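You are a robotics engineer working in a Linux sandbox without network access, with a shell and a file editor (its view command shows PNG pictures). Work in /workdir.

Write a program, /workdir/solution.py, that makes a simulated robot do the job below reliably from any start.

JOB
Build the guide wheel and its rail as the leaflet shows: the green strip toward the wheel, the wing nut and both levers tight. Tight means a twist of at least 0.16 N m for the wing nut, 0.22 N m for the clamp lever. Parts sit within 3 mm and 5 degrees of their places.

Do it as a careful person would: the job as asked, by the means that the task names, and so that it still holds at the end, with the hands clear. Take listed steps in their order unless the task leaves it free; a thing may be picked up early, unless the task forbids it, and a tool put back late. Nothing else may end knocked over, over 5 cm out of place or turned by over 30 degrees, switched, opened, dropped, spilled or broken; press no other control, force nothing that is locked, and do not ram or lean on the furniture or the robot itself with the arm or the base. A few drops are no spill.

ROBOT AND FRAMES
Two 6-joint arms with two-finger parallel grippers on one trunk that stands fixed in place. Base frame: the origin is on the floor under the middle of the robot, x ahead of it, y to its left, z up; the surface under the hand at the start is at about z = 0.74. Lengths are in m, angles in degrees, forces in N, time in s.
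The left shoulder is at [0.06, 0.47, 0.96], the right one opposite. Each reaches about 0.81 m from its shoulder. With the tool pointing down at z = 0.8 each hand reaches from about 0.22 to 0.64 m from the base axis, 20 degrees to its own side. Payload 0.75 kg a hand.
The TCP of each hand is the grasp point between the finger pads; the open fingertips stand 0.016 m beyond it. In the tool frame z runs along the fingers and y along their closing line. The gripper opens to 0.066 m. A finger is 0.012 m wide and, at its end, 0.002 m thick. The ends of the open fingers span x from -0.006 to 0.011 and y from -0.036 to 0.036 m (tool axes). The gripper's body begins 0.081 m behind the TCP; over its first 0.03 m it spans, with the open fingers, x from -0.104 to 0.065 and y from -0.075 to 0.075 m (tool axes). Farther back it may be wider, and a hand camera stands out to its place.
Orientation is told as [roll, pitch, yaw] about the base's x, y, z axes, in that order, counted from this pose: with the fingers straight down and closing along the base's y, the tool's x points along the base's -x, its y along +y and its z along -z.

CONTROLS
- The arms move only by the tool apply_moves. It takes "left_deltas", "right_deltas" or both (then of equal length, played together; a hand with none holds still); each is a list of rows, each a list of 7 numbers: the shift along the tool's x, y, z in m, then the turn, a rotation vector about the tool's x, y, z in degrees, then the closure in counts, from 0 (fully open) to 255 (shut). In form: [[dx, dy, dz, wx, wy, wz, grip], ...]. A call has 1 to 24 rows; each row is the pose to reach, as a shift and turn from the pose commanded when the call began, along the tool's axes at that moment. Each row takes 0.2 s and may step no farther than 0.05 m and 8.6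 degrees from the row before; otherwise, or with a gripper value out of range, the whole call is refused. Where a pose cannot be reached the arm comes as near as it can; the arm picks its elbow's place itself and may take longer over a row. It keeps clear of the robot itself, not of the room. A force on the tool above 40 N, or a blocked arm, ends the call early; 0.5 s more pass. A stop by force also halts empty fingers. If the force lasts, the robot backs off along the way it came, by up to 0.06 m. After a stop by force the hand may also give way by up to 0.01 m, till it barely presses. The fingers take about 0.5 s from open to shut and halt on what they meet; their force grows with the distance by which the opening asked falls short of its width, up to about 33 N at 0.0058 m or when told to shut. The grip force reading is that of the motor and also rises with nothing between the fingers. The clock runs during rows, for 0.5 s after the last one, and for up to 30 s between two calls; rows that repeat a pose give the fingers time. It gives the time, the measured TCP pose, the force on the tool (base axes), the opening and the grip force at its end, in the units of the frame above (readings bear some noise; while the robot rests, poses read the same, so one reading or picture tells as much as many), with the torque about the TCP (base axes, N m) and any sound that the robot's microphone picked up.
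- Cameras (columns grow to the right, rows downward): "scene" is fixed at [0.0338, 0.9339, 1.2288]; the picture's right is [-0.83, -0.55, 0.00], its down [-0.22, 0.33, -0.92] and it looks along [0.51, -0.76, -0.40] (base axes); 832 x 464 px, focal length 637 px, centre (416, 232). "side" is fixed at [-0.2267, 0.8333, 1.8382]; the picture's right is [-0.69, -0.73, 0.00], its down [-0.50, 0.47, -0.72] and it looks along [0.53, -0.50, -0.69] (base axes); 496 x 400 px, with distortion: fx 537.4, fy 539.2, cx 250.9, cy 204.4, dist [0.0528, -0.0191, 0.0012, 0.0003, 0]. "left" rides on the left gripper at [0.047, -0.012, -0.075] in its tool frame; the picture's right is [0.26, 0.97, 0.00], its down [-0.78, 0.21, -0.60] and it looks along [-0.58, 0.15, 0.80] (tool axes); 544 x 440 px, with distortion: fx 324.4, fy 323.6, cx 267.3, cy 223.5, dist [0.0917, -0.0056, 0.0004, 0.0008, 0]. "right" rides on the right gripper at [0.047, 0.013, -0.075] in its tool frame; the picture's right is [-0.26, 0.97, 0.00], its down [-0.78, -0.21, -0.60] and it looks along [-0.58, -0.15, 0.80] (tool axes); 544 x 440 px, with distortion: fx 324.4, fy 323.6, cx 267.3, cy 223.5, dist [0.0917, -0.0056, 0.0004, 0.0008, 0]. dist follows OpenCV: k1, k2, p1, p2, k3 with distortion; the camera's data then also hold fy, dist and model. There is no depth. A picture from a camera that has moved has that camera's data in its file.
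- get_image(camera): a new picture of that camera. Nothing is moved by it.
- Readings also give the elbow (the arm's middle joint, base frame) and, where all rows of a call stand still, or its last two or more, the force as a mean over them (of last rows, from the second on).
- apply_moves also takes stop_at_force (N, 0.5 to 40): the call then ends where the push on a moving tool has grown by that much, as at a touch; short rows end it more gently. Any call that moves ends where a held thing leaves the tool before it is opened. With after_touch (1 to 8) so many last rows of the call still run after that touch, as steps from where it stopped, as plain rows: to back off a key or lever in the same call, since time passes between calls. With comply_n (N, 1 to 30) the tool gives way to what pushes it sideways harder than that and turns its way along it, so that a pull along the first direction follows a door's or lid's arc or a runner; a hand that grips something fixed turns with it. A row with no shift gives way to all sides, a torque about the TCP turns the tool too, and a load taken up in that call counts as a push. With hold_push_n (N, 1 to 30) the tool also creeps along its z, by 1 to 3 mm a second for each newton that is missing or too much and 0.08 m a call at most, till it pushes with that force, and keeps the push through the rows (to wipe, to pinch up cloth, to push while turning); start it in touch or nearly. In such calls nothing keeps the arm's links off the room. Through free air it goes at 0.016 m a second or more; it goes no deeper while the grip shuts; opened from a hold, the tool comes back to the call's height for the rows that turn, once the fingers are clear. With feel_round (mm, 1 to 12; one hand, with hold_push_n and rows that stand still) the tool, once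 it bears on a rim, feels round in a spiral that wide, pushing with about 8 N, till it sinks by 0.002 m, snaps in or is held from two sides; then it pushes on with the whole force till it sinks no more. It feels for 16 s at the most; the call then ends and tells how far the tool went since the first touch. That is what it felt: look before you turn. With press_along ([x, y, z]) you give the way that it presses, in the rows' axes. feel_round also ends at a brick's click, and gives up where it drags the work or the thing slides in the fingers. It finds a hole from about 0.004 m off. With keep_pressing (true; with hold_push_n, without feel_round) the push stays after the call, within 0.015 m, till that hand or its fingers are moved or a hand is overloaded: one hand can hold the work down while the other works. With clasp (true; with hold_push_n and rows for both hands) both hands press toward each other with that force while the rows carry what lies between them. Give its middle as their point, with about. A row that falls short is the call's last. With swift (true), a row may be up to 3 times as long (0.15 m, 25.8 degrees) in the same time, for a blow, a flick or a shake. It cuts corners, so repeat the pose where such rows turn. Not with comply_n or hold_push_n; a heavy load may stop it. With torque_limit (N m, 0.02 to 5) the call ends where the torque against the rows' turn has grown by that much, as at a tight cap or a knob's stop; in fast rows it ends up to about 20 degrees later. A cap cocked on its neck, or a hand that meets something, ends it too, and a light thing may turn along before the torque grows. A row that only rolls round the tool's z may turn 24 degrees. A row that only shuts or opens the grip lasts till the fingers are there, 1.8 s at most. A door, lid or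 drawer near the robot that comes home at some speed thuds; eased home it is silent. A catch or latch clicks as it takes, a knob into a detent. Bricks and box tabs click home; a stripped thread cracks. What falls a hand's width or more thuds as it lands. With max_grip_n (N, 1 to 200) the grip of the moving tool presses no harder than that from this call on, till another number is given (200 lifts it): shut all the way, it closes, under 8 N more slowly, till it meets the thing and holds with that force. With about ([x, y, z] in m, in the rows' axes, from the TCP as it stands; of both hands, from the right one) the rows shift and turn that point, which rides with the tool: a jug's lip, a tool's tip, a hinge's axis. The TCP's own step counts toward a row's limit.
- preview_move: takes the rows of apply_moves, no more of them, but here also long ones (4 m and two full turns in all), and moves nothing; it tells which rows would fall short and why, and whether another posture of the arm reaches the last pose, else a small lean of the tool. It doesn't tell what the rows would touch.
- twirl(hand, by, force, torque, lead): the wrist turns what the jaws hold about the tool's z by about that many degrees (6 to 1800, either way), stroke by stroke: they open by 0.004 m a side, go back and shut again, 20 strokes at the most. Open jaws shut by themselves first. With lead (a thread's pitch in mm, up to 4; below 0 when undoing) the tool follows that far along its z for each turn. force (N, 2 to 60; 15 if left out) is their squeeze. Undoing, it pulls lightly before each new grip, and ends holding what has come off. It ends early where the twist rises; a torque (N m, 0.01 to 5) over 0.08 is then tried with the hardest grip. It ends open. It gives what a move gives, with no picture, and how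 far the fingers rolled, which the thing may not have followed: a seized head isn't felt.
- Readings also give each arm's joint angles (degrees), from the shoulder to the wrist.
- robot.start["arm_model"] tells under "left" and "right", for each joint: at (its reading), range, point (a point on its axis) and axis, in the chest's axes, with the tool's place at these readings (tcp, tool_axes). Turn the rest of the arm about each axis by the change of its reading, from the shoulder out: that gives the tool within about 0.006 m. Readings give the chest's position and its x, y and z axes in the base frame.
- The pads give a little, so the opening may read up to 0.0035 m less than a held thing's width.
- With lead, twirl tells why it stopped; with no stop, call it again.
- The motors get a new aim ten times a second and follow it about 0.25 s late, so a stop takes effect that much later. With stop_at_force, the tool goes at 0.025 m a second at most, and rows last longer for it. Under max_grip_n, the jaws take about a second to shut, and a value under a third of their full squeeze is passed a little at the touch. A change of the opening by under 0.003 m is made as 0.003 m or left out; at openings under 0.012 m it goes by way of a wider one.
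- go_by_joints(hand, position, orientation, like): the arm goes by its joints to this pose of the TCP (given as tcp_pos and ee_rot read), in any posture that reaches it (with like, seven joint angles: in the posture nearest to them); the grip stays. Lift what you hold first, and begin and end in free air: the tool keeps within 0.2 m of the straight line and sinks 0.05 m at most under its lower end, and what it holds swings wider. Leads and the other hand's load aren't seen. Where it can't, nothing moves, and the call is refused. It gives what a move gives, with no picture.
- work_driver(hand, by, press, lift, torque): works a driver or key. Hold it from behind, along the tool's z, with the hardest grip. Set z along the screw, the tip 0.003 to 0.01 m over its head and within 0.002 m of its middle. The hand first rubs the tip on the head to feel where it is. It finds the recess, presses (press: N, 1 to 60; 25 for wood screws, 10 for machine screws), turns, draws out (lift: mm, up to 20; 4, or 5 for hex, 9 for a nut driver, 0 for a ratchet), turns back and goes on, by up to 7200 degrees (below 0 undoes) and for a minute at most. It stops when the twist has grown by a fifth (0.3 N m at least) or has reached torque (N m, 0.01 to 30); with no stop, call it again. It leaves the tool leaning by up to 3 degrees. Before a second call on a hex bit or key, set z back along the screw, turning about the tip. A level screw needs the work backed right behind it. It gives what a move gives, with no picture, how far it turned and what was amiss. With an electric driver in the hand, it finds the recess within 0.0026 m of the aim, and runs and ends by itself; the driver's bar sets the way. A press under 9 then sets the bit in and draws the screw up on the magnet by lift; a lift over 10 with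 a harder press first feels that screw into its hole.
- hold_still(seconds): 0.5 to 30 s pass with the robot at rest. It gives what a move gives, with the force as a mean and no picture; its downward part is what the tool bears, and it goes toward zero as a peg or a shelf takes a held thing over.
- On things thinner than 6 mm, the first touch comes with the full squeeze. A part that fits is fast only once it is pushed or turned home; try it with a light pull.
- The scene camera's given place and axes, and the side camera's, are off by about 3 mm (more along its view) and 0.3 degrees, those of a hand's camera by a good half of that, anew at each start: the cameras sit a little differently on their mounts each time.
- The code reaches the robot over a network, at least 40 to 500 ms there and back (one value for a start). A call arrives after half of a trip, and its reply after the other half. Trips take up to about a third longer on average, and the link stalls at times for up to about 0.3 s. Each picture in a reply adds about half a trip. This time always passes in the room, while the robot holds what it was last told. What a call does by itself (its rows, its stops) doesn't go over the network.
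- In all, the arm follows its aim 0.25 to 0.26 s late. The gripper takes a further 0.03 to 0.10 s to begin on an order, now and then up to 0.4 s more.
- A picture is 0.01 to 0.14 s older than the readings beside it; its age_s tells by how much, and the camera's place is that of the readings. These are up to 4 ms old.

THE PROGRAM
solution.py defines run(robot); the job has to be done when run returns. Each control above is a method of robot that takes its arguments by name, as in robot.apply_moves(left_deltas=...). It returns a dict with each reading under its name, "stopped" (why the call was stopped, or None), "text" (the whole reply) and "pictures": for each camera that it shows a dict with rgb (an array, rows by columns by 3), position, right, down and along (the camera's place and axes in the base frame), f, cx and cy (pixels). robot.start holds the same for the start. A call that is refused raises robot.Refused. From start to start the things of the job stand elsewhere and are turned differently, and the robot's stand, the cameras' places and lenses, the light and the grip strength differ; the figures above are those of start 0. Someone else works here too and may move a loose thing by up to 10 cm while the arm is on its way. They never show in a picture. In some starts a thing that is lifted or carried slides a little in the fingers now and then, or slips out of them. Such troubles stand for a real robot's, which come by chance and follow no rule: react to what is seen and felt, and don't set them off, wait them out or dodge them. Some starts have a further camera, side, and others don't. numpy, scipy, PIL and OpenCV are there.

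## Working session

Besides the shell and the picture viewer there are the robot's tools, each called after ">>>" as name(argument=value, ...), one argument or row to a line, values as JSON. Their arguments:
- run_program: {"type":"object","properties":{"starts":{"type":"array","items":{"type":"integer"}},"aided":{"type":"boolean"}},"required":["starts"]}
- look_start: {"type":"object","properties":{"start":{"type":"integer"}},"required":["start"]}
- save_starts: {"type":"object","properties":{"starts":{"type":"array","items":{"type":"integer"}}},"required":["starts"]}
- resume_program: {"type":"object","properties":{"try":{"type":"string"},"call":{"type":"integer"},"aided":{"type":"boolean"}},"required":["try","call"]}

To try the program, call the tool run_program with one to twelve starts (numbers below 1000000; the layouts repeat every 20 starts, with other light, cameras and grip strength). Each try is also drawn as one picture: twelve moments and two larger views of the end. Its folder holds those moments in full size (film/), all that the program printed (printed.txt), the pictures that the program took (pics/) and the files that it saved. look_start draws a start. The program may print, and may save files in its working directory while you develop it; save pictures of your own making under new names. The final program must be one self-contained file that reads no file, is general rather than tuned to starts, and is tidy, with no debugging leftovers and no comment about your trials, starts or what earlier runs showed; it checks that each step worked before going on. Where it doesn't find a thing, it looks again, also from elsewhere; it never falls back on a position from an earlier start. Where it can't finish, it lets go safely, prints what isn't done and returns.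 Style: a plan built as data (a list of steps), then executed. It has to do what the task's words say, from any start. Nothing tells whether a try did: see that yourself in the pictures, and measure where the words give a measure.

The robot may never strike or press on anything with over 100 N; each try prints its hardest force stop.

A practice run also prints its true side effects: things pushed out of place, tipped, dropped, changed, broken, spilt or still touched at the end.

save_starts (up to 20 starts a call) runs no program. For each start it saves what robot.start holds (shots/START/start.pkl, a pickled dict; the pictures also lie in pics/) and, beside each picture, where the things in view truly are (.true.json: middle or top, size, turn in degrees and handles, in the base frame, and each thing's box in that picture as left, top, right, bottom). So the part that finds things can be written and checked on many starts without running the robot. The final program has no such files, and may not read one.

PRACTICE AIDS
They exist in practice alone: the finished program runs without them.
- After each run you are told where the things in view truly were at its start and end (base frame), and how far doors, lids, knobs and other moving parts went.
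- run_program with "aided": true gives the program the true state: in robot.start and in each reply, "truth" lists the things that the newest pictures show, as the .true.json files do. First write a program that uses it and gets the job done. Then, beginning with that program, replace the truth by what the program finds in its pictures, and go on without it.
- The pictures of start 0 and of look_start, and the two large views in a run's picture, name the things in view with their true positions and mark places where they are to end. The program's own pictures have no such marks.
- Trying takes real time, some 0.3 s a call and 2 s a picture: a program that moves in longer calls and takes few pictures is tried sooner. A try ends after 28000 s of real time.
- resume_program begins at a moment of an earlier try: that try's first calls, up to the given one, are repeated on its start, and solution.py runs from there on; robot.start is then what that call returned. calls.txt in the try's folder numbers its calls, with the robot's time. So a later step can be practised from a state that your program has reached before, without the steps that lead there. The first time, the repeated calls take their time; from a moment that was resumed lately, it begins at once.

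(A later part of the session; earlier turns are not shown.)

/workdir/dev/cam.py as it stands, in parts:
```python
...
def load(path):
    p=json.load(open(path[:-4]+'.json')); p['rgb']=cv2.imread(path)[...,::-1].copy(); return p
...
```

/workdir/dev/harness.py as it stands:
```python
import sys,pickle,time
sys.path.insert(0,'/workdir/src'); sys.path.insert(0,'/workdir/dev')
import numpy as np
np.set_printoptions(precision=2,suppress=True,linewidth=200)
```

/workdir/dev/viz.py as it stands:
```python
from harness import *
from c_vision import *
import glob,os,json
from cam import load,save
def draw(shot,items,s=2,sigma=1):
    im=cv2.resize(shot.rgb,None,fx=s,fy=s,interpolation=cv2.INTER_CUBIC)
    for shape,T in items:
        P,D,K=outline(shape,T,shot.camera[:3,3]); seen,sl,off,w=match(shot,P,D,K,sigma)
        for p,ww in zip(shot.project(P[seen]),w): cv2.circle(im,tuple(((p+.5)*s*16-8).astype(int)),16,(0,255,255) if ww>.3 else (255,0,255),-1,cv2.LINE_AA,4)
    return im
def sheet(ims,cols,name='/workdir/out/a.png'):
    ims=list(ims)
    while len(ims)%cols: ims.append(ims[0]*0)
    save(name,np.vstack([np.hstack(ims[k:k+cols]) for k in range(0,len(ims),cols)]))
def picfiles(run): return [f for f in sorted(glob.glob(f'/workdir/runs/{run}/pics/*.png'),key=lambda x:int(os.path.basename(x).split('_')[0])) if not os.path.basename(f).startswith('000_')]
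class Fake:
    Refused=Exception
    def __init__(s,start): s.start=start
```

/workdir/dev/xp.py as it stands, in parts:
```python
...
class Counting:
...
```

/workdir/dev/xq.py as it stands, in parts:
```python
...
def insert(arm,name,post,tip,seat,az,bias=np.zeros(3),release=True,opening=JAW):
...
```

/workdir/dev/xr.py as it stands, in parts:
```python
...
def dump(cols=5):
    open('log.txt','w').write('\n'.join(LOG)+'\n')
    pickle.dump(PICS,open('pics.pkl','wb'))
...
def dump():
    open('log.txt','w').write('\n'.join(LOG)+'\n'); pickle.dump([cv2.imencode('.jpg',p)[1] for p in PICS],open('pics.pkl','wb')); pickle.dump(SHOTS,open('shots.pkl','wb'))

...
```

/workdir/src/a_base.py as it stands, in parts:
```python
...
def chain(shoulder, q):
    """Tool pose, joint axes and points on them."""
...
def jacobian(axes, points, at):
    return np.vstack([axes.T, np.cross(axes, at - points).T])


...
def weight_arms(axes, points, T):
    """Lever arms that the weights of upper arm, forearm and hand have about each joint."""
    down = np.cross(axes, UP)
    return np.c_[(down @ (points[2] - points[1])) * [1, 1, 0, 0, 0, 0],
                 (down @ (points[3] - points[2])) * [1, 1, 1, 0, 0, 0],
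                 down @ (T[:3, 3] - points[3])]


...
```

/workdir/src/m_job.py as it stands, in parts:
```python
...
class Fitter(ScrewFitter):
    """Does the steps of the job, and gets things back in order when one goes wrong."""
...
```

>>> resume_program(
  try="037_start3",
  call=204,
)

```text
start 3: the program ran to its end; ended at 330 s after 60 calls; force stops 8, the hardest at 40 N; side effects: gw disc is still touched; picture: runs/038_start3/film.png
truly, at the start (base frame, m): bronze bush middle [0.424, -0.431, 0.747], turned -119.0 degrees; wheel disc middle [0.386, 0.396, 0.765], turned -142.0 degrees; wheel tyre middle [0.515, 0.199, 0.758], turned -84.0 degrees; wheel hub middle [0.37, 0.136, 0.759], turned 86.0 degrees; ball bearing middle [0.609, -0.485, 0.748], turned -104.0 degrees; black spacer middle [0.723, 0.282, 0.746], turned -68.0 degrees; guide rail middle [0.397, -0.136, 0.748], turned -92.0 degrees; post sleeve middle [0.34, 0.009, 0.761], turned 96.0 degrees; post sleeve middle [0.335, -0.314, 0.761], turned -66.0 degrees; wing nut middle [0.594, 0.45, 0.752], turned 103.0 degrees; clamp lever middle [0.52, -0.259, 0.752], turned -166.0 degrees; clamp lever middle [0.51, -0.392, 0.752], turned -60.0 degrees
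truly, at the end (base frame, m): bronze bush middle [0.48, -0.06, 0.771], turned -166.0 degrees; wheel disc middle [0.647, 0.129, 0.775], turned 104.0 degrees; wheel tyre middle [0.514, 0.2, 0.758], turned -84.0 degrees; wheel hub middle [0.37, 0.136, 0.759], turned 86.0 degrees; ball bearing middle [0.609, -0.485, 0.748], turned -104.0 degrees; black spacer middle [0.723, 0.282, 0.746], turned -68.0 degrees; guide rail middle [0.397, -0.136, 0.748], turned -92.0 degrees; post sleeve middle [0.34, 0.009, 0.761], turned 96.0 degrees; post sleeve middle [0.335, -0.314, 0.761], turned -66.0 degrees; wing nut middle [0.594, 0.45, 0.752], turned 103.0 degrees; clamp lever middle [0.52, -0.259, 0.752], turned -166.0 degrees; clamp lever middle [0.51, -0.392, 0.752], turned -60.0 degrees; leaflet middle [0.777, -0.177, 0.873], turned -103.0 degrees
```

```bash
cd /workdir; grep -v "^run\|^go  " runs/038_start3/log.txt | sed 's/  */ /g' | cut -c1-200
```

```text
go [-30. 28.6 -30.2 0.3 59.9 -0.5] F [ 3.7 -2.5 -10.1] 11 tau [-0.2 6.66 3.64 -0.06 0.57 0.01] dq [ 0.03 0.01 -0.22 0.28 -0.09 -0.52] 
(1, 0) [-30. 29.7 -30.4 -0.1 59.7 -0. ] F [-14.6 7.9 -8.6] 19 tau [-0.31 4.21 6.32 -0.08 3.81 0.03] dq [-0.01 -0.43 -0.42 -0.08 -0.35 -0.02] 
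(0, 1) [-30. 29.8 -28.5 -0.1 59.9 -0. ] F [ 2.2 -1.3 1.2] 3 tau [ 0.01 -0.4 -0.75 0.01 -0.37 -0.01] dq [-0.01 -0.26 -0.75 -0.08 -0.12 -0.02] 
(-1, 0) [-30. 28.7 -28.2 0.1 59.8 -0. ] F [ 22.7 -11.4 -1.5] 25 tau [ 0.85 2.65 -3.59 0.13 -3.98 -0.04] dq [ 0.02 0.06 -0.46 0.06 -0.24 -0.03] 
(0, -1) [-30. 28.6 -30.7 0.1 59.9 -0. ] F [ 2.7 -0.9 -11.2] 12 tau [ 0.32 6.68 3.83 -0.05 0.44 -0.06] dq [ 0.01 0.01 -0.72 0.06 -0.1 -0.04] 
(1, 1) [-30. 29.3 -27.6 0. 59.4 -0. ] F [ 2.2 -0.9 0.7] 2 tau [ 0.17 -0. -0.41 0.09 -0.18 0.04] dq [ 0.01 -0.84 0.14 0.04 -0.56 -0. ] 
(-1, -1) [-30.1 28.2 -29.6 -0. 59.4 -0.1] F [ 3.4 -1.9 -10.8] 11 tau [ 0. 6.92 3.9 -0.01 0.64 0.02] dq [-0.05 -0.43 0.44 0. -0.64 -0.11] 
(1, -1) [-30.1 29.4 -32.2 0. 59.5 -0.1] F [-17.6 10.4 -11.8] 24 tau [ 0.13 5.25 7.65 0.05 4.42 -0.01] dq [-0.06 -0.71 0.05 0.03 -0.54 -0.12] 
(-1, 1) [-30. 28.7 -30.5 -0.2 59.7 -0.1] F [ 22.4 -13.6 -0.9] 26 tau [-0.28 2.54 -3.79 -0.06 -4.3 -0.01] dq [-0.04 0.08 -0.47 -0.19 -0.32 -0.13] 
(1, -1) [-30. 29.5 -32.5 -0.2 60. -0.1] F [-17.3 10.5 -10.6] 23 tau [ 0.26 5.14 7.71 -0.01 4.85 -0.06] dq [-0.05 -0.61 -0.21 -0.2 -0.03 -0.13] 
go [-30.1 37.2 -44.9 -0.1 59.9 -0. ] F [-20.7 10.9 -13.1] 27 tau [-0.59 6.3 8.05 -0.23 5.1 -0.07] dq [-0.08 -0.73 0.13 -0.08 -0.12 -0.04] 
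(1, 0) [-30.1 38.6 -45.3 -0.1 60. -0. ] F [-10.9 5.5 -5.2] 13 tau [-0.43 2.84 4.03 -0.23 2.9 -0.09] dq [-0.06 -0.77 -0.27 -0.08 -0.03 -0. ] 
(0, 1) [-30.1 38.8 -42.9 0. 59.9 0.1] F [-3.8 0.8 -3.1] 5 tau [-0.76 1.53 1.52 -0.2 0.68 -0.01] dq [-0.06 -0.57 -0.18 0.04 -0.08 0.1 ] 
(-1, 0) [-30. 38.7 -42.9 -0. 60.5 0.3] F [ 25.4 -16.2 -4.6] 30 tau [-0.83 4.73 -2.27 -0.19 -4.3 0.01] dq [-0. 0.83 -0.15 -0.02 0.46 0.29] 
(0, -1) [-30. 38.7 -45.3 -0.1 60.3 0.3] F [ 22.3 -13.1 -7.6] 27 tau [-0.14 7.03 0.16 -0.14 -3. -0.05] dq [ 0.03 0.81 -0.34 -0.1 0.26 0.28] 
(1, 1) [-30. 38.9 -43.3 -0. 60.1 0.3] F [ 0.2 0.3 -1.3] 1 tau [ 0.25 0.57 0.26 0.12 -0.13 0.01] dq [ 0. -0.5 -0.54 -0.04 0.15 0.29] 
(-1, -1) [-30. 38.9 -45.7 -0.1 60.4 0.4] F [ 14.3 -8.5 -11.7] 20 tau [-0.13 8.57 2.57 -0.17 -1.51 -0.09] dq [ 0.04 0.98 -0.71 -0.08 0.4 0.37] 
(1, -1) [-30. 38.9 -47.6 -0. 60.1 0.4] F [-22.6 12.8 -12.4] 29 tau [-0.16 5.92 8.11 -0.06 5.61 0.01] dq [ 0.03 -0.51 -0.36 0. 0.07 0.38] 
(-1, 1) [-29.9 38.4 -46.1 -0. 60.7 0.4] F [ 31.9 -18.8 2. ] 37 tau [-0.23 1.9 -4.97 -0.09 -5.85 -0.02] dq [ 0.07 0.55 -1.09 -0.04 0.65 0.4 ] 
(1, -1) [-29.9 39. -47.9 0.3 60.3 -0.1] F [-21.8 13.1 -13.3] 29 tau [ 0.32 6.3 8.15 -0.05 5.38 -0.07] dq [ 0.05 -0.39 -0.61 0.28 0.26 -0.1 ] 
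go [-30. 41.6 -52.2 -0.2 60. 0.2] F [-22.5 12.8 -11.7] 28 tau [-0.07 5.82 7.75 0.07 5.72 0.01] dq [ 0.03 -0.62 -0.17 -0.18 -0.03 0.17] 
(1, 0) [-30. 43. -52.3 -0.2 59.5 0.2] F [-15.4 9. -8.1] 20 tau [0.06 4.17 5.34 0.07 3.8 0.03] dq [-0. -0.72 -0.26 -0.25 -0.51 0.2 ] 
(0, 1) [-30.1 43.2 -50.1 0. 59.5 0.2] F [ 2.2 -0.1 0.4] 2 tau [ 0.6 -0.18 -0.43 0.11 -0.38 0.03] dq [-0.05 -0.54 -0.38 0.02 -0.51 0.17] 
T a move was stopped: stopped in row 2 (le
(-1, 0) [-30.1 43.2 -48.6 0. 59.2 0.2] F [ 4.5 -3. 0.1] 5 tau [-0.23 0.45 -0.49 -0.05 -0.61 0. ] dq [0. 0. 0. 0. 0. 0.] stopped in row 2 (left hand): 
(0, -1) [-30. 43.2 -50. -0.2 59. 0.2] F [-14.5 8.8 -10.9] 20 tau [ 0.23 6.52 6.82 -0.05 4.17 -0.07] dq [ 0.03 0.02 0.88 -0.17 -0.22 0.01] 
(1, 1) [-30.1 45.8 -47.2 -0.1 58.6 0.2] F [-8. 3.9 -4. ] 10 tau [-0.4 2.36 2.81 -0.14 1.67 -0.03] dq [-0.01 1.13 1.37 -0.11 -0.58 -0.01] 
(-1, -1) [-30. 45.8 -50.7 -0.2 59.3 0.2] F [ 23.9 -13.2 -7.1] 28 tau [ 0.35 5.78 -0.59 0.06 -3.42 -0.01] dq [ 0.07 2.59 0.11 -0.23 0.08 0.03] 
(1, -1) [-30.1 48.7 -51.3 -0.1 58.6 0.2] F [-24.5 15.1 -9.5] 30 tau [ 0.51 6.14 8.03 -0.02 5.57 -0.07] dq [-0.01 3.99 1.82 -0.1 -0.6 -0.01] 
T a move was stopped: stopped in row 2 (le
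(-1, 1) [-30.1 48.7 -49.4 -0.2 59.2 0.2] F [-13.1 6.3 -5.1] 15 tau [-0.76 3.32 4.19 -0.14 2.72 0.03] dq [0. 0. 0. 0. 0. 0.] stopped in row 2 (left hand): 
(1, -1) [-30.1 51.8 -51.5 -0.2 59.1 0.1] F [-24.5 14.5 -7.3] 29 tau [ 0.19 5.71 7.67 0.09 5.44 -0. ] dq [-0. 1.57 0.15 -0.01 -0.09 -0.06] 
go [-30.1 51.9 -55. 0.2 59.7 -0.1] F [ 5.7 -2.7 0.4] 6 tau [ 0.36 -0.17 -0.93 -0.06 -0.91 -0.09] dq [0. 0. 0. 0. 0. 0.] stopped (left hand): the force
(1, 0) [-30.1 54.9 -53.6 0.2 59.4 -0.1] F [-23.7 14. -6.9] 28 tau [0.18 5.98 7.47 0.09 5.21 0.03] dq [-0.01 1.44 1.4 -0.04 -0.33 0.03] 
(0, 1) [-30.1 54.9 -51.4 0.2 59.1 -0.1] F [ 1.4 -1. -0.7] 2 tau [-0.1 0.05 -0.35 -0.03 -0.53 -0.01] dq [-0.03 1.46 1.36 -0.08 -0.56 0.03] 
T a move was stopped: stopped in row 2 (le
(-1, 0) [-30.1 54.9 -50.7 0. 59.3 -0.1] F [ 5.6 -3.7 -1.3] 7 tau [-0.31 0.54 -0.65 -0.08 -0.89 0.03] dq [0. 0. 0. 0. 0. 0.] stopped in row 2 (left hand): 
(0, -1) [-30.1 54.9 -52.4 -0.1 59. -0.1] F [-17.7 10.2 -6.8] 22 tau [ 0. 5.77 6.39 -0.05 4.08 -0.05] dq [-0.02 0.02 0.58 -0.14 -0.33 -0.01] 
(1, 1) [-30.1 58.1 -50.7 -0.3 59.3 -0. ] F [ 2.5 -1.6 -0.8] 3 tau [-0.1 0.41 -0.14 0.03 -0.27 0.03] dq [-0. 1.72 0.01 -0.28 -0.03 0.08] 
(-1, -1) [-30. 58.1 -53.8 -0.2 59.5 -0. ] F [ 9.5 -5.2 -13.8] 18 tau [ 0.18 7.99 2.87 -0.07 -1.01 -0.05] dq [ 0.02 3.21 -0.82 -0.16 0.21 0.07] 
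(1, -1) [-30.1 58.1 -54.7 -0.2 59. -0. ] F [-22.9 13.2 -6.8] 27 tau [-0.06 6.74 7.65 -0.03 5.14 0. ] dq [ 0.01 1.7 0.53 -0.16 -0.33 0.07] 
T a move was stopped: stopped in row 2 (le
(-1, 1) [-30.1 58. -53.4 -0. 59.5 -0. ] F [ 8.2 -4.5 -1.6] 9 tau [ 0.2 0.43 -1.04 0.06 -1.29 -0.03] dq [0. 0. 0. 0. 0. 0.] stopped in row 2 (left hand): 
(1, -1) [-30.1 60.9 -55.4 -0.1 59.3 -0.1] F [-25.6 14.8 -3.9] 30 tau [ 0. 5.77 7.41 0.06 5.39 -0. ] dq [-0.01 1.39 0.24 -0.04 -0.17 -0.06] 
go [-30. 61.1 -56.2 -0.3 58.9 0.1] F [-3.6 2. -9. ] 10 tau [-0. 6.36 4.12 0.05 1.32 -0.02] dq [0. 0. 0. 0. 0. 0.] stopped (left hand): the force
(1, 0) [-30. 64.9 -58.6 -0.4 60.7 0.1] F [-26.3 15.7 -3.4] 31 tau [ 0.29 6.38 7.61 0.14 5.57 -0.01] dq [-0. 2.35 -2.38 -0.07 1.8 0.01] 
(0, 1) [-29.9 64.9 -55.1 -0.6 59.3 -0.3] F [ 21.8 -11.4 -1.9] 25 tau [ 0.63 -2.5 -4.86 -0.23 -4.16 -0.08] dq [ 0.13 2.33 -1.12 -0.31 0.49 -0.39] 
T a move was stopped: stopped in row 2 (le
(-1, 0) [-29.9 64.7 -54.8 -0.7 59.3 -0.6] F [13.8 -7.1 1.6] 16 tau [ 0.29 -3.3 -3.98 -0.19 -2.7 0.08] dq [0. 0. 0. 0. 0. 0.] stopped in row 2 (left hand): 
(0, -1) [-29.9 64.8 -57.6 -0.6 60. -0.8] F [-25.3 14.4 -2.7] 29 tau [-0.11 5.85 7.2 -0.17 5.3 -0.08] dq [ 0.03 0.06 -0.6 0.13 0.76 -0.21] 
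(1, 1) [-29.7 66.2 -56.1 -0.7 59.3 -0.9] F [15.7 -8.7 12.5] 22 tau [ 0.11 -11.13 -8.6 -0.31 -3.97 -0.05] dq [ 0.19 -0.08 -1.4 0. -0.02 -0.3 ] 
(-1, -1) [-29.9 66.2 -57.7 -0.6 60.1 -0.9] F [-10. 6.5 -8.2] 14 tau [ 0.44 7.15 5.5 -0.03 2.54 -0.07] dq [ 0.01 1.43 -0.71 0.15 0.77 -0.28] 
(1, -1) [-29.9 67.3 -59.3 -0.7 59.4 -0.9] F [-9.5 5.1 2.4] 11 tau [-0.35 0.53 1.91 -0.36 2.17 -0.02] dq [ 0.05 1.06 0. -0.02 0.11 -0.27] 
(-1, 1) [-29.9 66.4 -57.7 -0.7 59.5 -1.4] F [ 29.3 -15.9 -6.6] 34 tau [ 0.72 -0.89 -5.04 -0.08 -5.47 -0.18] dq [ 0.02 1.71 -0.65 0.04 0.2 -0.78] 
(1, -1) [-29.9 68.2 -61.1 -0.8 60.4 -0.4] F [-7.1 3.9 3.5] 9 tau [-0.26 -0.6 0.91 -0.29 1.65 0.02] dq [ 0.03 1.94 -1.8 -0.1 1.14 0.22] 
go [-29.7 68. -59.3 -0.7 58.2 -1.3] F [ 0. 0.3 -6.6] 7 tau [ 0.25 4.25 2.27 -0.08 0.31 -0.11] dq [0. 0. 0. 0. 0. 0.] stopped (left hand): the force
(1, 0) [-29.7 68.1 -59. -0.8 57.8 -1.5] F [-6.4 4.5 14.1] 16 tau [ 0.44 -8.01 -3.33 -0.13 0.48 -0.06] dq [ 0.07 -1.43 0.23 -0.09 -0.36 -0.19] 
(0, 1) [-29.7 68.4 -57.9 -0.8 57.8 -1.9] F [15. -8.5 13.9] 22 tau [ 0.08 -12.66 -9.43 -0.36 -4.39 -0.12] dq [ 0.01 -1.16 -0.91 -0.07 -0.34 -0.57] 
(-1, 0) [-29.7 68.4 -58.7 -0.8 60.3 -1.4] F [-18.4 10.4 0.1] 21 tau [-0.01 3.55 4.74 -0.32 3.69 -0.2 ] dq [-0.02 0.44 -1.65 -0.1 2.13 -0.07] 
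(0, -1) [-29.8 68.8 -61.8 -0.6 60.5 -0.6] F [ 5.6 -3.5 -2.7] 7 tau [-0.16 1.05 -0.11 0.04 -0.67 0.03] dq [-0.04 0.8 -2.56 0.13 2.35 0.7 ] 
(1, 1) [-29.6 68.3 -57.5 -0.8 57.9 -1.9] F [ 19.9 -10.8 14.1] 27 tau [ 0.42 -13.41 -10.43 -0.29 -5. -0.18] dq [ 0.09 -1.25 -0.45 -0.04 -0.28 -0.59] 
(-1, -1) [-29.7 68.3 -58.6 -0.7 58.8 -0.9] F [-12.1 7.7 -6.2] 16 tau [ 0.4 6.47 5.41 -0.04 2.85 -0.04] dq [0. 0.25 0.72 0.02 0.65 0.41] 
(1, -1) [-29.7 70.1 -61.8 -0.8 59.3 -0.8] F [-18. 10.3 5.4] 21 tau [-0.13 0.47 3.06 -0.19 3.76 0.01] dq [ 0.04 0.59 -0.23 -0.09 1.11 0.51] 
(-1, 1) [-29.6 68.8 -59.3 -0.9 58.6 -1.6] F [ 28.3 -16.7 -6.5] 33 tau [-0.17 -1.41 -5.11 -0.4 -5.41 -0.2 ] dq [ 0.08 0.79 -0.03 -0.2 0.41 -0.27] 
(1, -1) [-29.7 70.5 -62.7 -0.9 59.8 -0.6] F [-13.1 7. 5.7] 16 tau [-0.42 -1.07 1.31 -0.41 2.4 -0.03] dq [ 0.05 1.01 -1.16 -0.15 1.65 0.72] 
```

```bash
cd /workdir; cat > solution.py <<'E'
import sys; sys.path.insert(0,'/workdir/dev')
from xr import *
def run(robot):
    D=[]
    try:
        cell=Fitter(Counting(robot))
        for arm in cell.arms.values():
          def go(q,tag):
            try: arm.go(q)
            except Trouble: pass
            st=cell.rig.robot.last['stopped']
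            D.append((arm.side,tag,arm.q.copy(),q.copy(),arm.force,arm.torque,bool(st)))
          go(np.array([0,0,0,0,70,0])*DEG,None)
          for e,b in [(-30,45),(-45,70),(-45,25),(-55,70),(-55,45),(-55,25),(-61,70),(-61,45),(-61,25),(-64,45),(-64,25)]:
            q=np.array([0,30,e,0,b,0])*DEG
            while chain(arm.shoulder,q)[0][2,3]>0.9: q[1]+=0.5*DEG
            go(q,None)
            for d in ((1,1),(-1,-1),(-1,1),(1,-1),(-1,1),(1,-1)):
                q=q+np.array([0,d[0]*3,d[1]*4,0,0,0])*DEG
                go(q,d)
          go(np.array([0,0,0,0,70,0])*DEG,None)
    finally: pickle.dump(D,open('D.pkl','wb')); dump()
E
```

```text
(no output)
```

>>> run_program(
  starts=[3,8,14,19],
)

```text
start 3: the program ran to its end; ended at 163 s after 158 calls; force stops 1, the hardest at 40 N; side effects: none; picture: runs/039_start3/film.png
truly, at the start (base frame, m): bronze bush middle [0.424, -0.431, 0.747], turned -119.0 degrees; wheel disc middle [0.386, 0.396, 0.765], turned -142.0 degrees; wheel tyre middle [0.515, 0.199, 0.758], turned -84.0 degrees; wheel hub middle [0.37, 0.136, 0.759], turned 86.0 degrees; ball bearing middle [0.609, -0.485, 0.748], turned -104.0 degrees; black spacer middle [0.723, 0.282, 0.746], turned -68.0 degrees; guide rail middle [0.397, -0.136, 0.748], turned -92.0 degrees; post sleeve middle [0.34, 0.009, 0.761], turned 96.0 degrees; post sleeve middle [0.335, -0.314, 0.761], turned -66.0 degrees; wing nut middle [0.594, 0.45, 0.752], turned 103.0 degrees; clamp lever middle [0.52, -0.259, 0.752], turned -166.0 degrees; clamp lever middle [0.51, -0.392, 0.752], turned -60.0 degrees
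truly, at the end (base frame, m): bronze bush middle [0.424, -0.431, 0.747], turned -119.0 degrees; wheel disc middle [0.386, 0.396, 0.765], turned -142.0 degrees; wheel tyre middle [0.515, 0.199, 0.758], turned -84.0 degrees; wheel hub middle [0.37, 0.136, 0.759], turned 86.0 degrees; ball bearing middle [0.609, -0.485, 0.748], turned -104.0 degrees; black spacer middle [0.723, 0.282, 0.746], turned -68.0 degrees; guide rail middle [0.397, -0.136, 0.748], turned -92.0 degrees; post sleeve middle [0.34, 0.009, 0.761], turned 96.0 degrees; post sleeve middle [0.335, -0.314, 0.761], turned -66.0 degrees; wing nut middle [0.594, 0.45, 0.752], turned 103.0 degrees; clamp lever middle [0.52, -0.259, 0.752], turned -166.0 degrees; clamp lever middle [0.51, -0.392, 0.752], turned -60.0 degrees; leaflet middle [0.777, -0.177, 0.873], turned -103.0 degrees

start 8: the program ran to its end; ended at 155 s after 158 calls; force stops 1, the hardest at 40 N; side effects: none; picture: runs/039_start8/film.png
truly, at the start (base frame, m): bronze bush middle [0.371, -0.316, 0.747], turned 131.0 degrees; wheel disc middle [0.514, 0.172, 0.765], turned -91.0 degrees; wheel tyre middle [0.701, 0.26, 0.758], turned 41.0 degrees; wheel hub middle [0.532, 0.4, 0.759], turned -24.0 degrees; ball bearing middle [0.367, -0.404, 0.748], turned 31.0 degrees; black spacer middle [0.41, 0.005, 0.746], turned -166.0 degrees; guide rail middle [0.565, -0.344, 0.748], turned -6.0 degrees; post sleeve middle [0.406, -0.542, 0.761], turned -64.0 degrees; post sleeve middle [0.621, -0.437, 0.761], turned -30.0 degrees; wing nut middle [0.416, 0.311, 0.752], turned 1.0 degrees; clamp lever middle [0.691, -0.261, 0.752], turned 113.0 degrees; clamp lever middle [0.598, -0.573, 0.752], turned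 94.0 degrees
truly, at the end (base frame, m): bronze bush middle [0.371, -0.316, 0.747], turned 131.0 degrees; wheel disc middle [0.514, 0.172, 0.765], turned -91.0 degrees; wheel tyre middle [0.701, 0.26, 0.758], turned 41.0 degrees; wheel hub middle [0.532, 0.4, 0.759], turned -24.0 degrees; ball bearing middle [0.367, -0.404, 0.748], turned 31.0 degrees; black spacer middle [0.41, 0.005, 0.746], turned -166.0 degrees; guide rail middle [0.565, -0.344, 0.748], turned -6.0 degrees; post sleeve middle [0.406, -0.542, 0.761], turned -64.0 degrees; post sleeve middle [0.621, -0.437, 0.761], turned -30.0 degrees; wing nut middle [0.416, 0.311, 0.752], turned 1.0 degrees; clamp lever middle [0.691, -0.261, 0.752], turned 113.0 degrees; clamp lever middle [0.598, -0.573, 0.752], turned 94.0 degrees; leaflet middle [0.884, -0.054, 0.873], turned -96.0 degrees

start 14: the program ran to its end; ended at 161 s after 158 calls; force stops 2, the hardest at 40 N; side effects: none; picture: runs/039_start14/film.png
truly, at the start (base frame, m): bronze bush middle [0.543, -0.395, 0.747], turned -44.0 degrees; wheel disc middle [0.401, 0.339, 0.765], turned -75.0 degrees; wheel tyre middle [0.619, 0.405, 0.758], turned -158.0 degrees; wheel hub middle [0.619, 0.561, 0.759], turned 16.0 degrees; ball bearing middle [0.683, -0.179, 0.748], turned -138.0 degrees; black spacer middle [0.517, 0.589, 0.746], turned 123.0 degrees; guide rail middle [0.362, -0.311, 0.748], turned -79.0 degrees; post sleeve middle [0.526, -0.257, 0.761], turned -8.0 degrees; post sleeve middle [0.513, -0.185, 0.761], turned 71.0 degrees; wing nut middle [0.457, 0.513, 0.752], turned 69.0 degrees; clamp lever middle [0.348, -0.034, 0.752], turned 101.0 degrees; clamp lever middle [0.668, -0.33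, 0.752], turned 101.0 degrees
truly, at the end (base frame, m): bronze bush middle [0.543, -0.395, 0.747], turned -44.0 degrees; wheel disc middle [0.401, 0.339, 0.765], turned -75.0 degrees; wheel tyre middle [0.619, 0.405, 0.758], turned -158.0 degrees; wheel hub middle [0.619, 0.561, 0.759], turned 16.0 degrees; ball bearing middle [0.683, -0.179, 0.748], turned -138.0 degrees; black spacer middle [0.517, 0.589, 0.746], turned 123.0 degrees; guide rail middle [0.362, -0.311, 0.748], turned -79.0 degrees; post sleeve middle [0.526, -0.257, 0.761], turned -8.0 degrees; post sleeve middle [0.513, -0.185, 0.761], turned 71.0 degrees; wing nut middle [0.457, 0.513, 0.752], turned 69.0 degrees; clamp lever middle [0.348, -0.034, 0.752], turned 101.0 degrees; clamp lever middle [0.668, -0.33, 0.752], turned 101.0 degrees; leaflet middle [0.852, 0.111, 0.873], turned -94.0 degrees

start 19: the program ran to its end; ended at 165 s after 158 calls; force stops 5, the hardest at 40 N; side effects: none; picture: runs/039_start19/film.png
truly, at the start (base frame, m): bronze bush middle [0.364, -0.504, 0.747], turned 17.0 degrees; wheel disc middle [0.476, 0.223, 0.765], turned -80.0 degrees; wheel tyre middle [0.649, 0.167, 0.758], turned -89.0 degrees; wheel hub middle [0.73, 0.309, 0.759], turned 82.0 degrees; ball bearing middle [0.395, -0.341, 0.748], turned 61.0 degrees; black spacer middle [0.444, -0.044, 0.746], turned -99.0 degrees; guide rail middle [0.559, -0.251, 0.748], turned 4.0 degrees; post sleeve middle [0.524, -0.344, 0.761], turned -4.0 degrees; post sleeve middle [0.517, -0.428, 0.761], turned -64.0 degrees; wing nut middle [0.451, 0.349, 0.752], turned 3.0 degrees; clamp lever middle [0.626, -0.338, 0.752], turned 97.0 degrees; clamp lever middle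 [0.777, -0.326, 0.752], turned -76.0 degrees
truly, at the end (base frame, m): bronze bush middle [0.364, -0.504, 0.747], turned 17.0 degrees; wheel disc middle [0.476, 0.223, 0.765], turned -80.0 degrees; wheel tyre middle [0.649, 0.167, 0.758], turned -89.0 degrees; wheel hub middle [0.73, 0.309, 0.759], turned 82.0 degrees; ball bearing middle [0.395, -0.341, 0.748], turned 61.0 degrees; black spacer middle [0.444, -0.044, 0.746], turned -99.0 degrees; guide rail middle [0.559, -0.251, 0.748], turned 4.0 degrees; post sleeve middle [0.524, -0.344, 0.761], turned -4.0 degrees; post sleeve middle [0.517, -0.428, 0.761], turned -64.0 degrees; wing nut middle [0.451, 0.349, 0.752], turned 3.0 degrees; clamp lever middle [0.626, -0.338, 0.752], turned 97.0 degrees; clamp lever middle [0.777, -0.326, 0.752], turned -76.0 degrees
```

```bash
cd /workdir/dev; cat > ff.py <<'E'
from xr import *
Ds={s:pickle.load(open('/workdir/runs/039_start%d/D.pkl'%s,'rb')) for s in (3,8,14,19)}
n=len(Ds[3])//2
for i in range(n):
    d=Ds[3][i]
    if d[1] in((-1,1),(1,-1)) and Ds[3][i-2][1]==d[1] or any(D[i+k*n][6] for D in Ds.values() for k in (0,1)):
        print((d[3][[1,2,4]]/DEG).round(),d[1],' '.join('%4.0f%s'%(np.linalg.norm(D[i+k*n][4]),'*' if D[i+k*n][6] else ' ') for D in Ds.values() for k in (0,1)))
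E
python3 ff.py
```

```text
[ 41. -26.  45.] (-1, 1)   20    20    19    20    21    21    20    21 
[ 44. -30.  45.] (1, -1)   19    16    16    15    14    19    16    18 
[ 46. -41.  70.] (-1, 1)   24    24    25    25    25    26    24    26 
[ 49. -45.  70.] (1, -1)   21    20    22    18    19    24    20    21 
[ 54. -41.  25.] (-1, 1)   26    26    25    25    25    28    24    26 
[ 57. -45.  25.] (1, -1)   22    22    20    19    21    23    19    22 
[ 52. -51.  70.] (-1, 1)   27    27    26    25    26    30    27    29 
[ 55. -55.  70.] (1, -1)   24    22    23    22    22    26    22    25 
[ 56. -51.  45.] (-1, 1)   28    29    29    28    27    31    28    30 
[ 59. -55.  45.] (1, -1)   25    24    22    24    22    26    24    26 
[ 59. -51.  25.] (-1, 1)   31    28    29    27    20    32    28    30 
[ 62. -55.  25.] (1, -1)   28    25    26    22    22    27    23    25 
[ 56. -57.  70.] (-1, 1)   31    29    21    28    29    30    28    29 
[ 59. -61.  70.] (1, -1)   26    22    22    21    23    25    23    22 
[ 59. -57.  45.] (-1, 1)   31    28    29    27    28    31    27    31 
[ 62. -61.  45.] (1, -1)   25    23    18    22    19    25    22    27 
[ 63. -57.  25.] (-1, 1)   31    31    30    28    30    32    29    32 
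[ 66. -61.  25.] (1, -1)   25    21    24    22    23    26    24    25 
[ 61. -60.  45.] (-1, 1)   30    25    29    28    28    33    25    30 
[ 64. -64.  45.] (1, -1)   23    21    22    18    19    15    22    24 
[ 68. -64.  25.] None    5     8     4     5    11     7    15*   22 
[ 68. -64.  25.] (-1, -1)    6     6     6    20     7     7    13*    6 
[ 65. -60.  25.] (-1, 1)   32    31    28    28    29    32    30    31 
[ 68. -64.  25.] (1, -1)   25    21    24    22    22    26    20*   25 
[ 0.  0. 70.] None   13    19*   11    17*   17*   23*   15*   25*
```

```bash
cd /workdir/dev; cat > ff2.py <<'E'
from xr import *
from scipy.optimize import least_squares
Ds={s:pickle.load(open('/workdir/runs/039_start%d/D.pkl'%s,'rb')) for s in (3,8,14,19)}
def model(p,q,way,load=0):
    T,axes,points=chain(np.zeros(3),q); J=jacobian(axes,points,T[:3,3])[3:]; arms=weight_arms(axes,points,T)
    G=np.abs(arms@p[5:8]+load*J[2]*-np.sign(arms.sum(1)*-J[2]+1e-9)*-1)
    f=np.array([0,p[0],p[1],0,p[2],0])+p[3]*G
    tau=-f*way-load*J[2]
    return np.linalg.solve(J@J.T+p[4]**2*np.eye(3),J@tau)
for s,D in Ds.items():
  for side in HANDS:
    R=[d for d in D if d[0]==side and d[1] and not d[6]]
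    def res(p): return np.concatenate([model(np.r_[p[:5],12,9,p[5]],d[2],np.array([0,*d[1],0,0,0]))-d[4] for d in R])
    r=least_squares(res,[1,.5,.1,.2,.03,5],loss='soft_l1',f_scale=2); print(s,side,r.x,np.median(np.abs(r.fun)).round(2))
    if s==3 and side=='left':
        p=np.r_[r.x[:5],12,9,r.x[5]]
        for q,w,F in (([0,28.7,-30.5,0,60,0],(-1,1),(26,-.9)),([0,29.5,-32.5,0,60,0],(1,-1),(-20.2,-10.6)),([0,38.4,-46.1,0,60,0],(-1,1),(37,2)),([0,39,-47.9,0,60,0],(1,-1),(-25.4,-13.3)),([0,51.8,-51.5,0,60,0],(1,-1),(-28.5,-7.3)),([0,28.2,-29.6,0,60,0],(-1,-1),(3.9,-10.8))):
            print(model(p,np.array(q)*DEG,np.array([0,*w,0,0,0]),5),F)
E
python3 ff2.py
```

```text
3 left [-16.79  -2.13  -2.4    3.96   0.04  -6.87] 1.63
[-27.33   0.     8.4 ] (26, -0.9)
[ 27.37   0.   -18.12] (-20.2, -10.6)
[-26.5    0.     6.97] (37, 2)
[ 26.62   0.   -16.76] (-25.4, -13.3)
[ 22.47   0.   -17.6 ] (-28.5, -7.3)
[-18.48   0.    10.86] (3.9, -10.8)
3 right [ -6.34   1.03   0.1    2.14   0.   -10.78] 1.72
8 left [-13.5   -1.51   2.78   3.26   0.05  -6.49] 1.82
8 right [11.98  8.25  0.1  -1.03 -0.   15.49] 1.86
14 left [12.83  8.26  0.1  -1.19 -0.   12.12] 1.86
14 right [-14.02  -1.07 -22.81   3.5   -0.04  -7.52] 1.61
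19 left [-5.49  0.74  0.1   1.93  0.   -9.67] 2.22
19 right [-17.07  -2.57   4.79   4.07  -0.03  -7.09] 1.64
```

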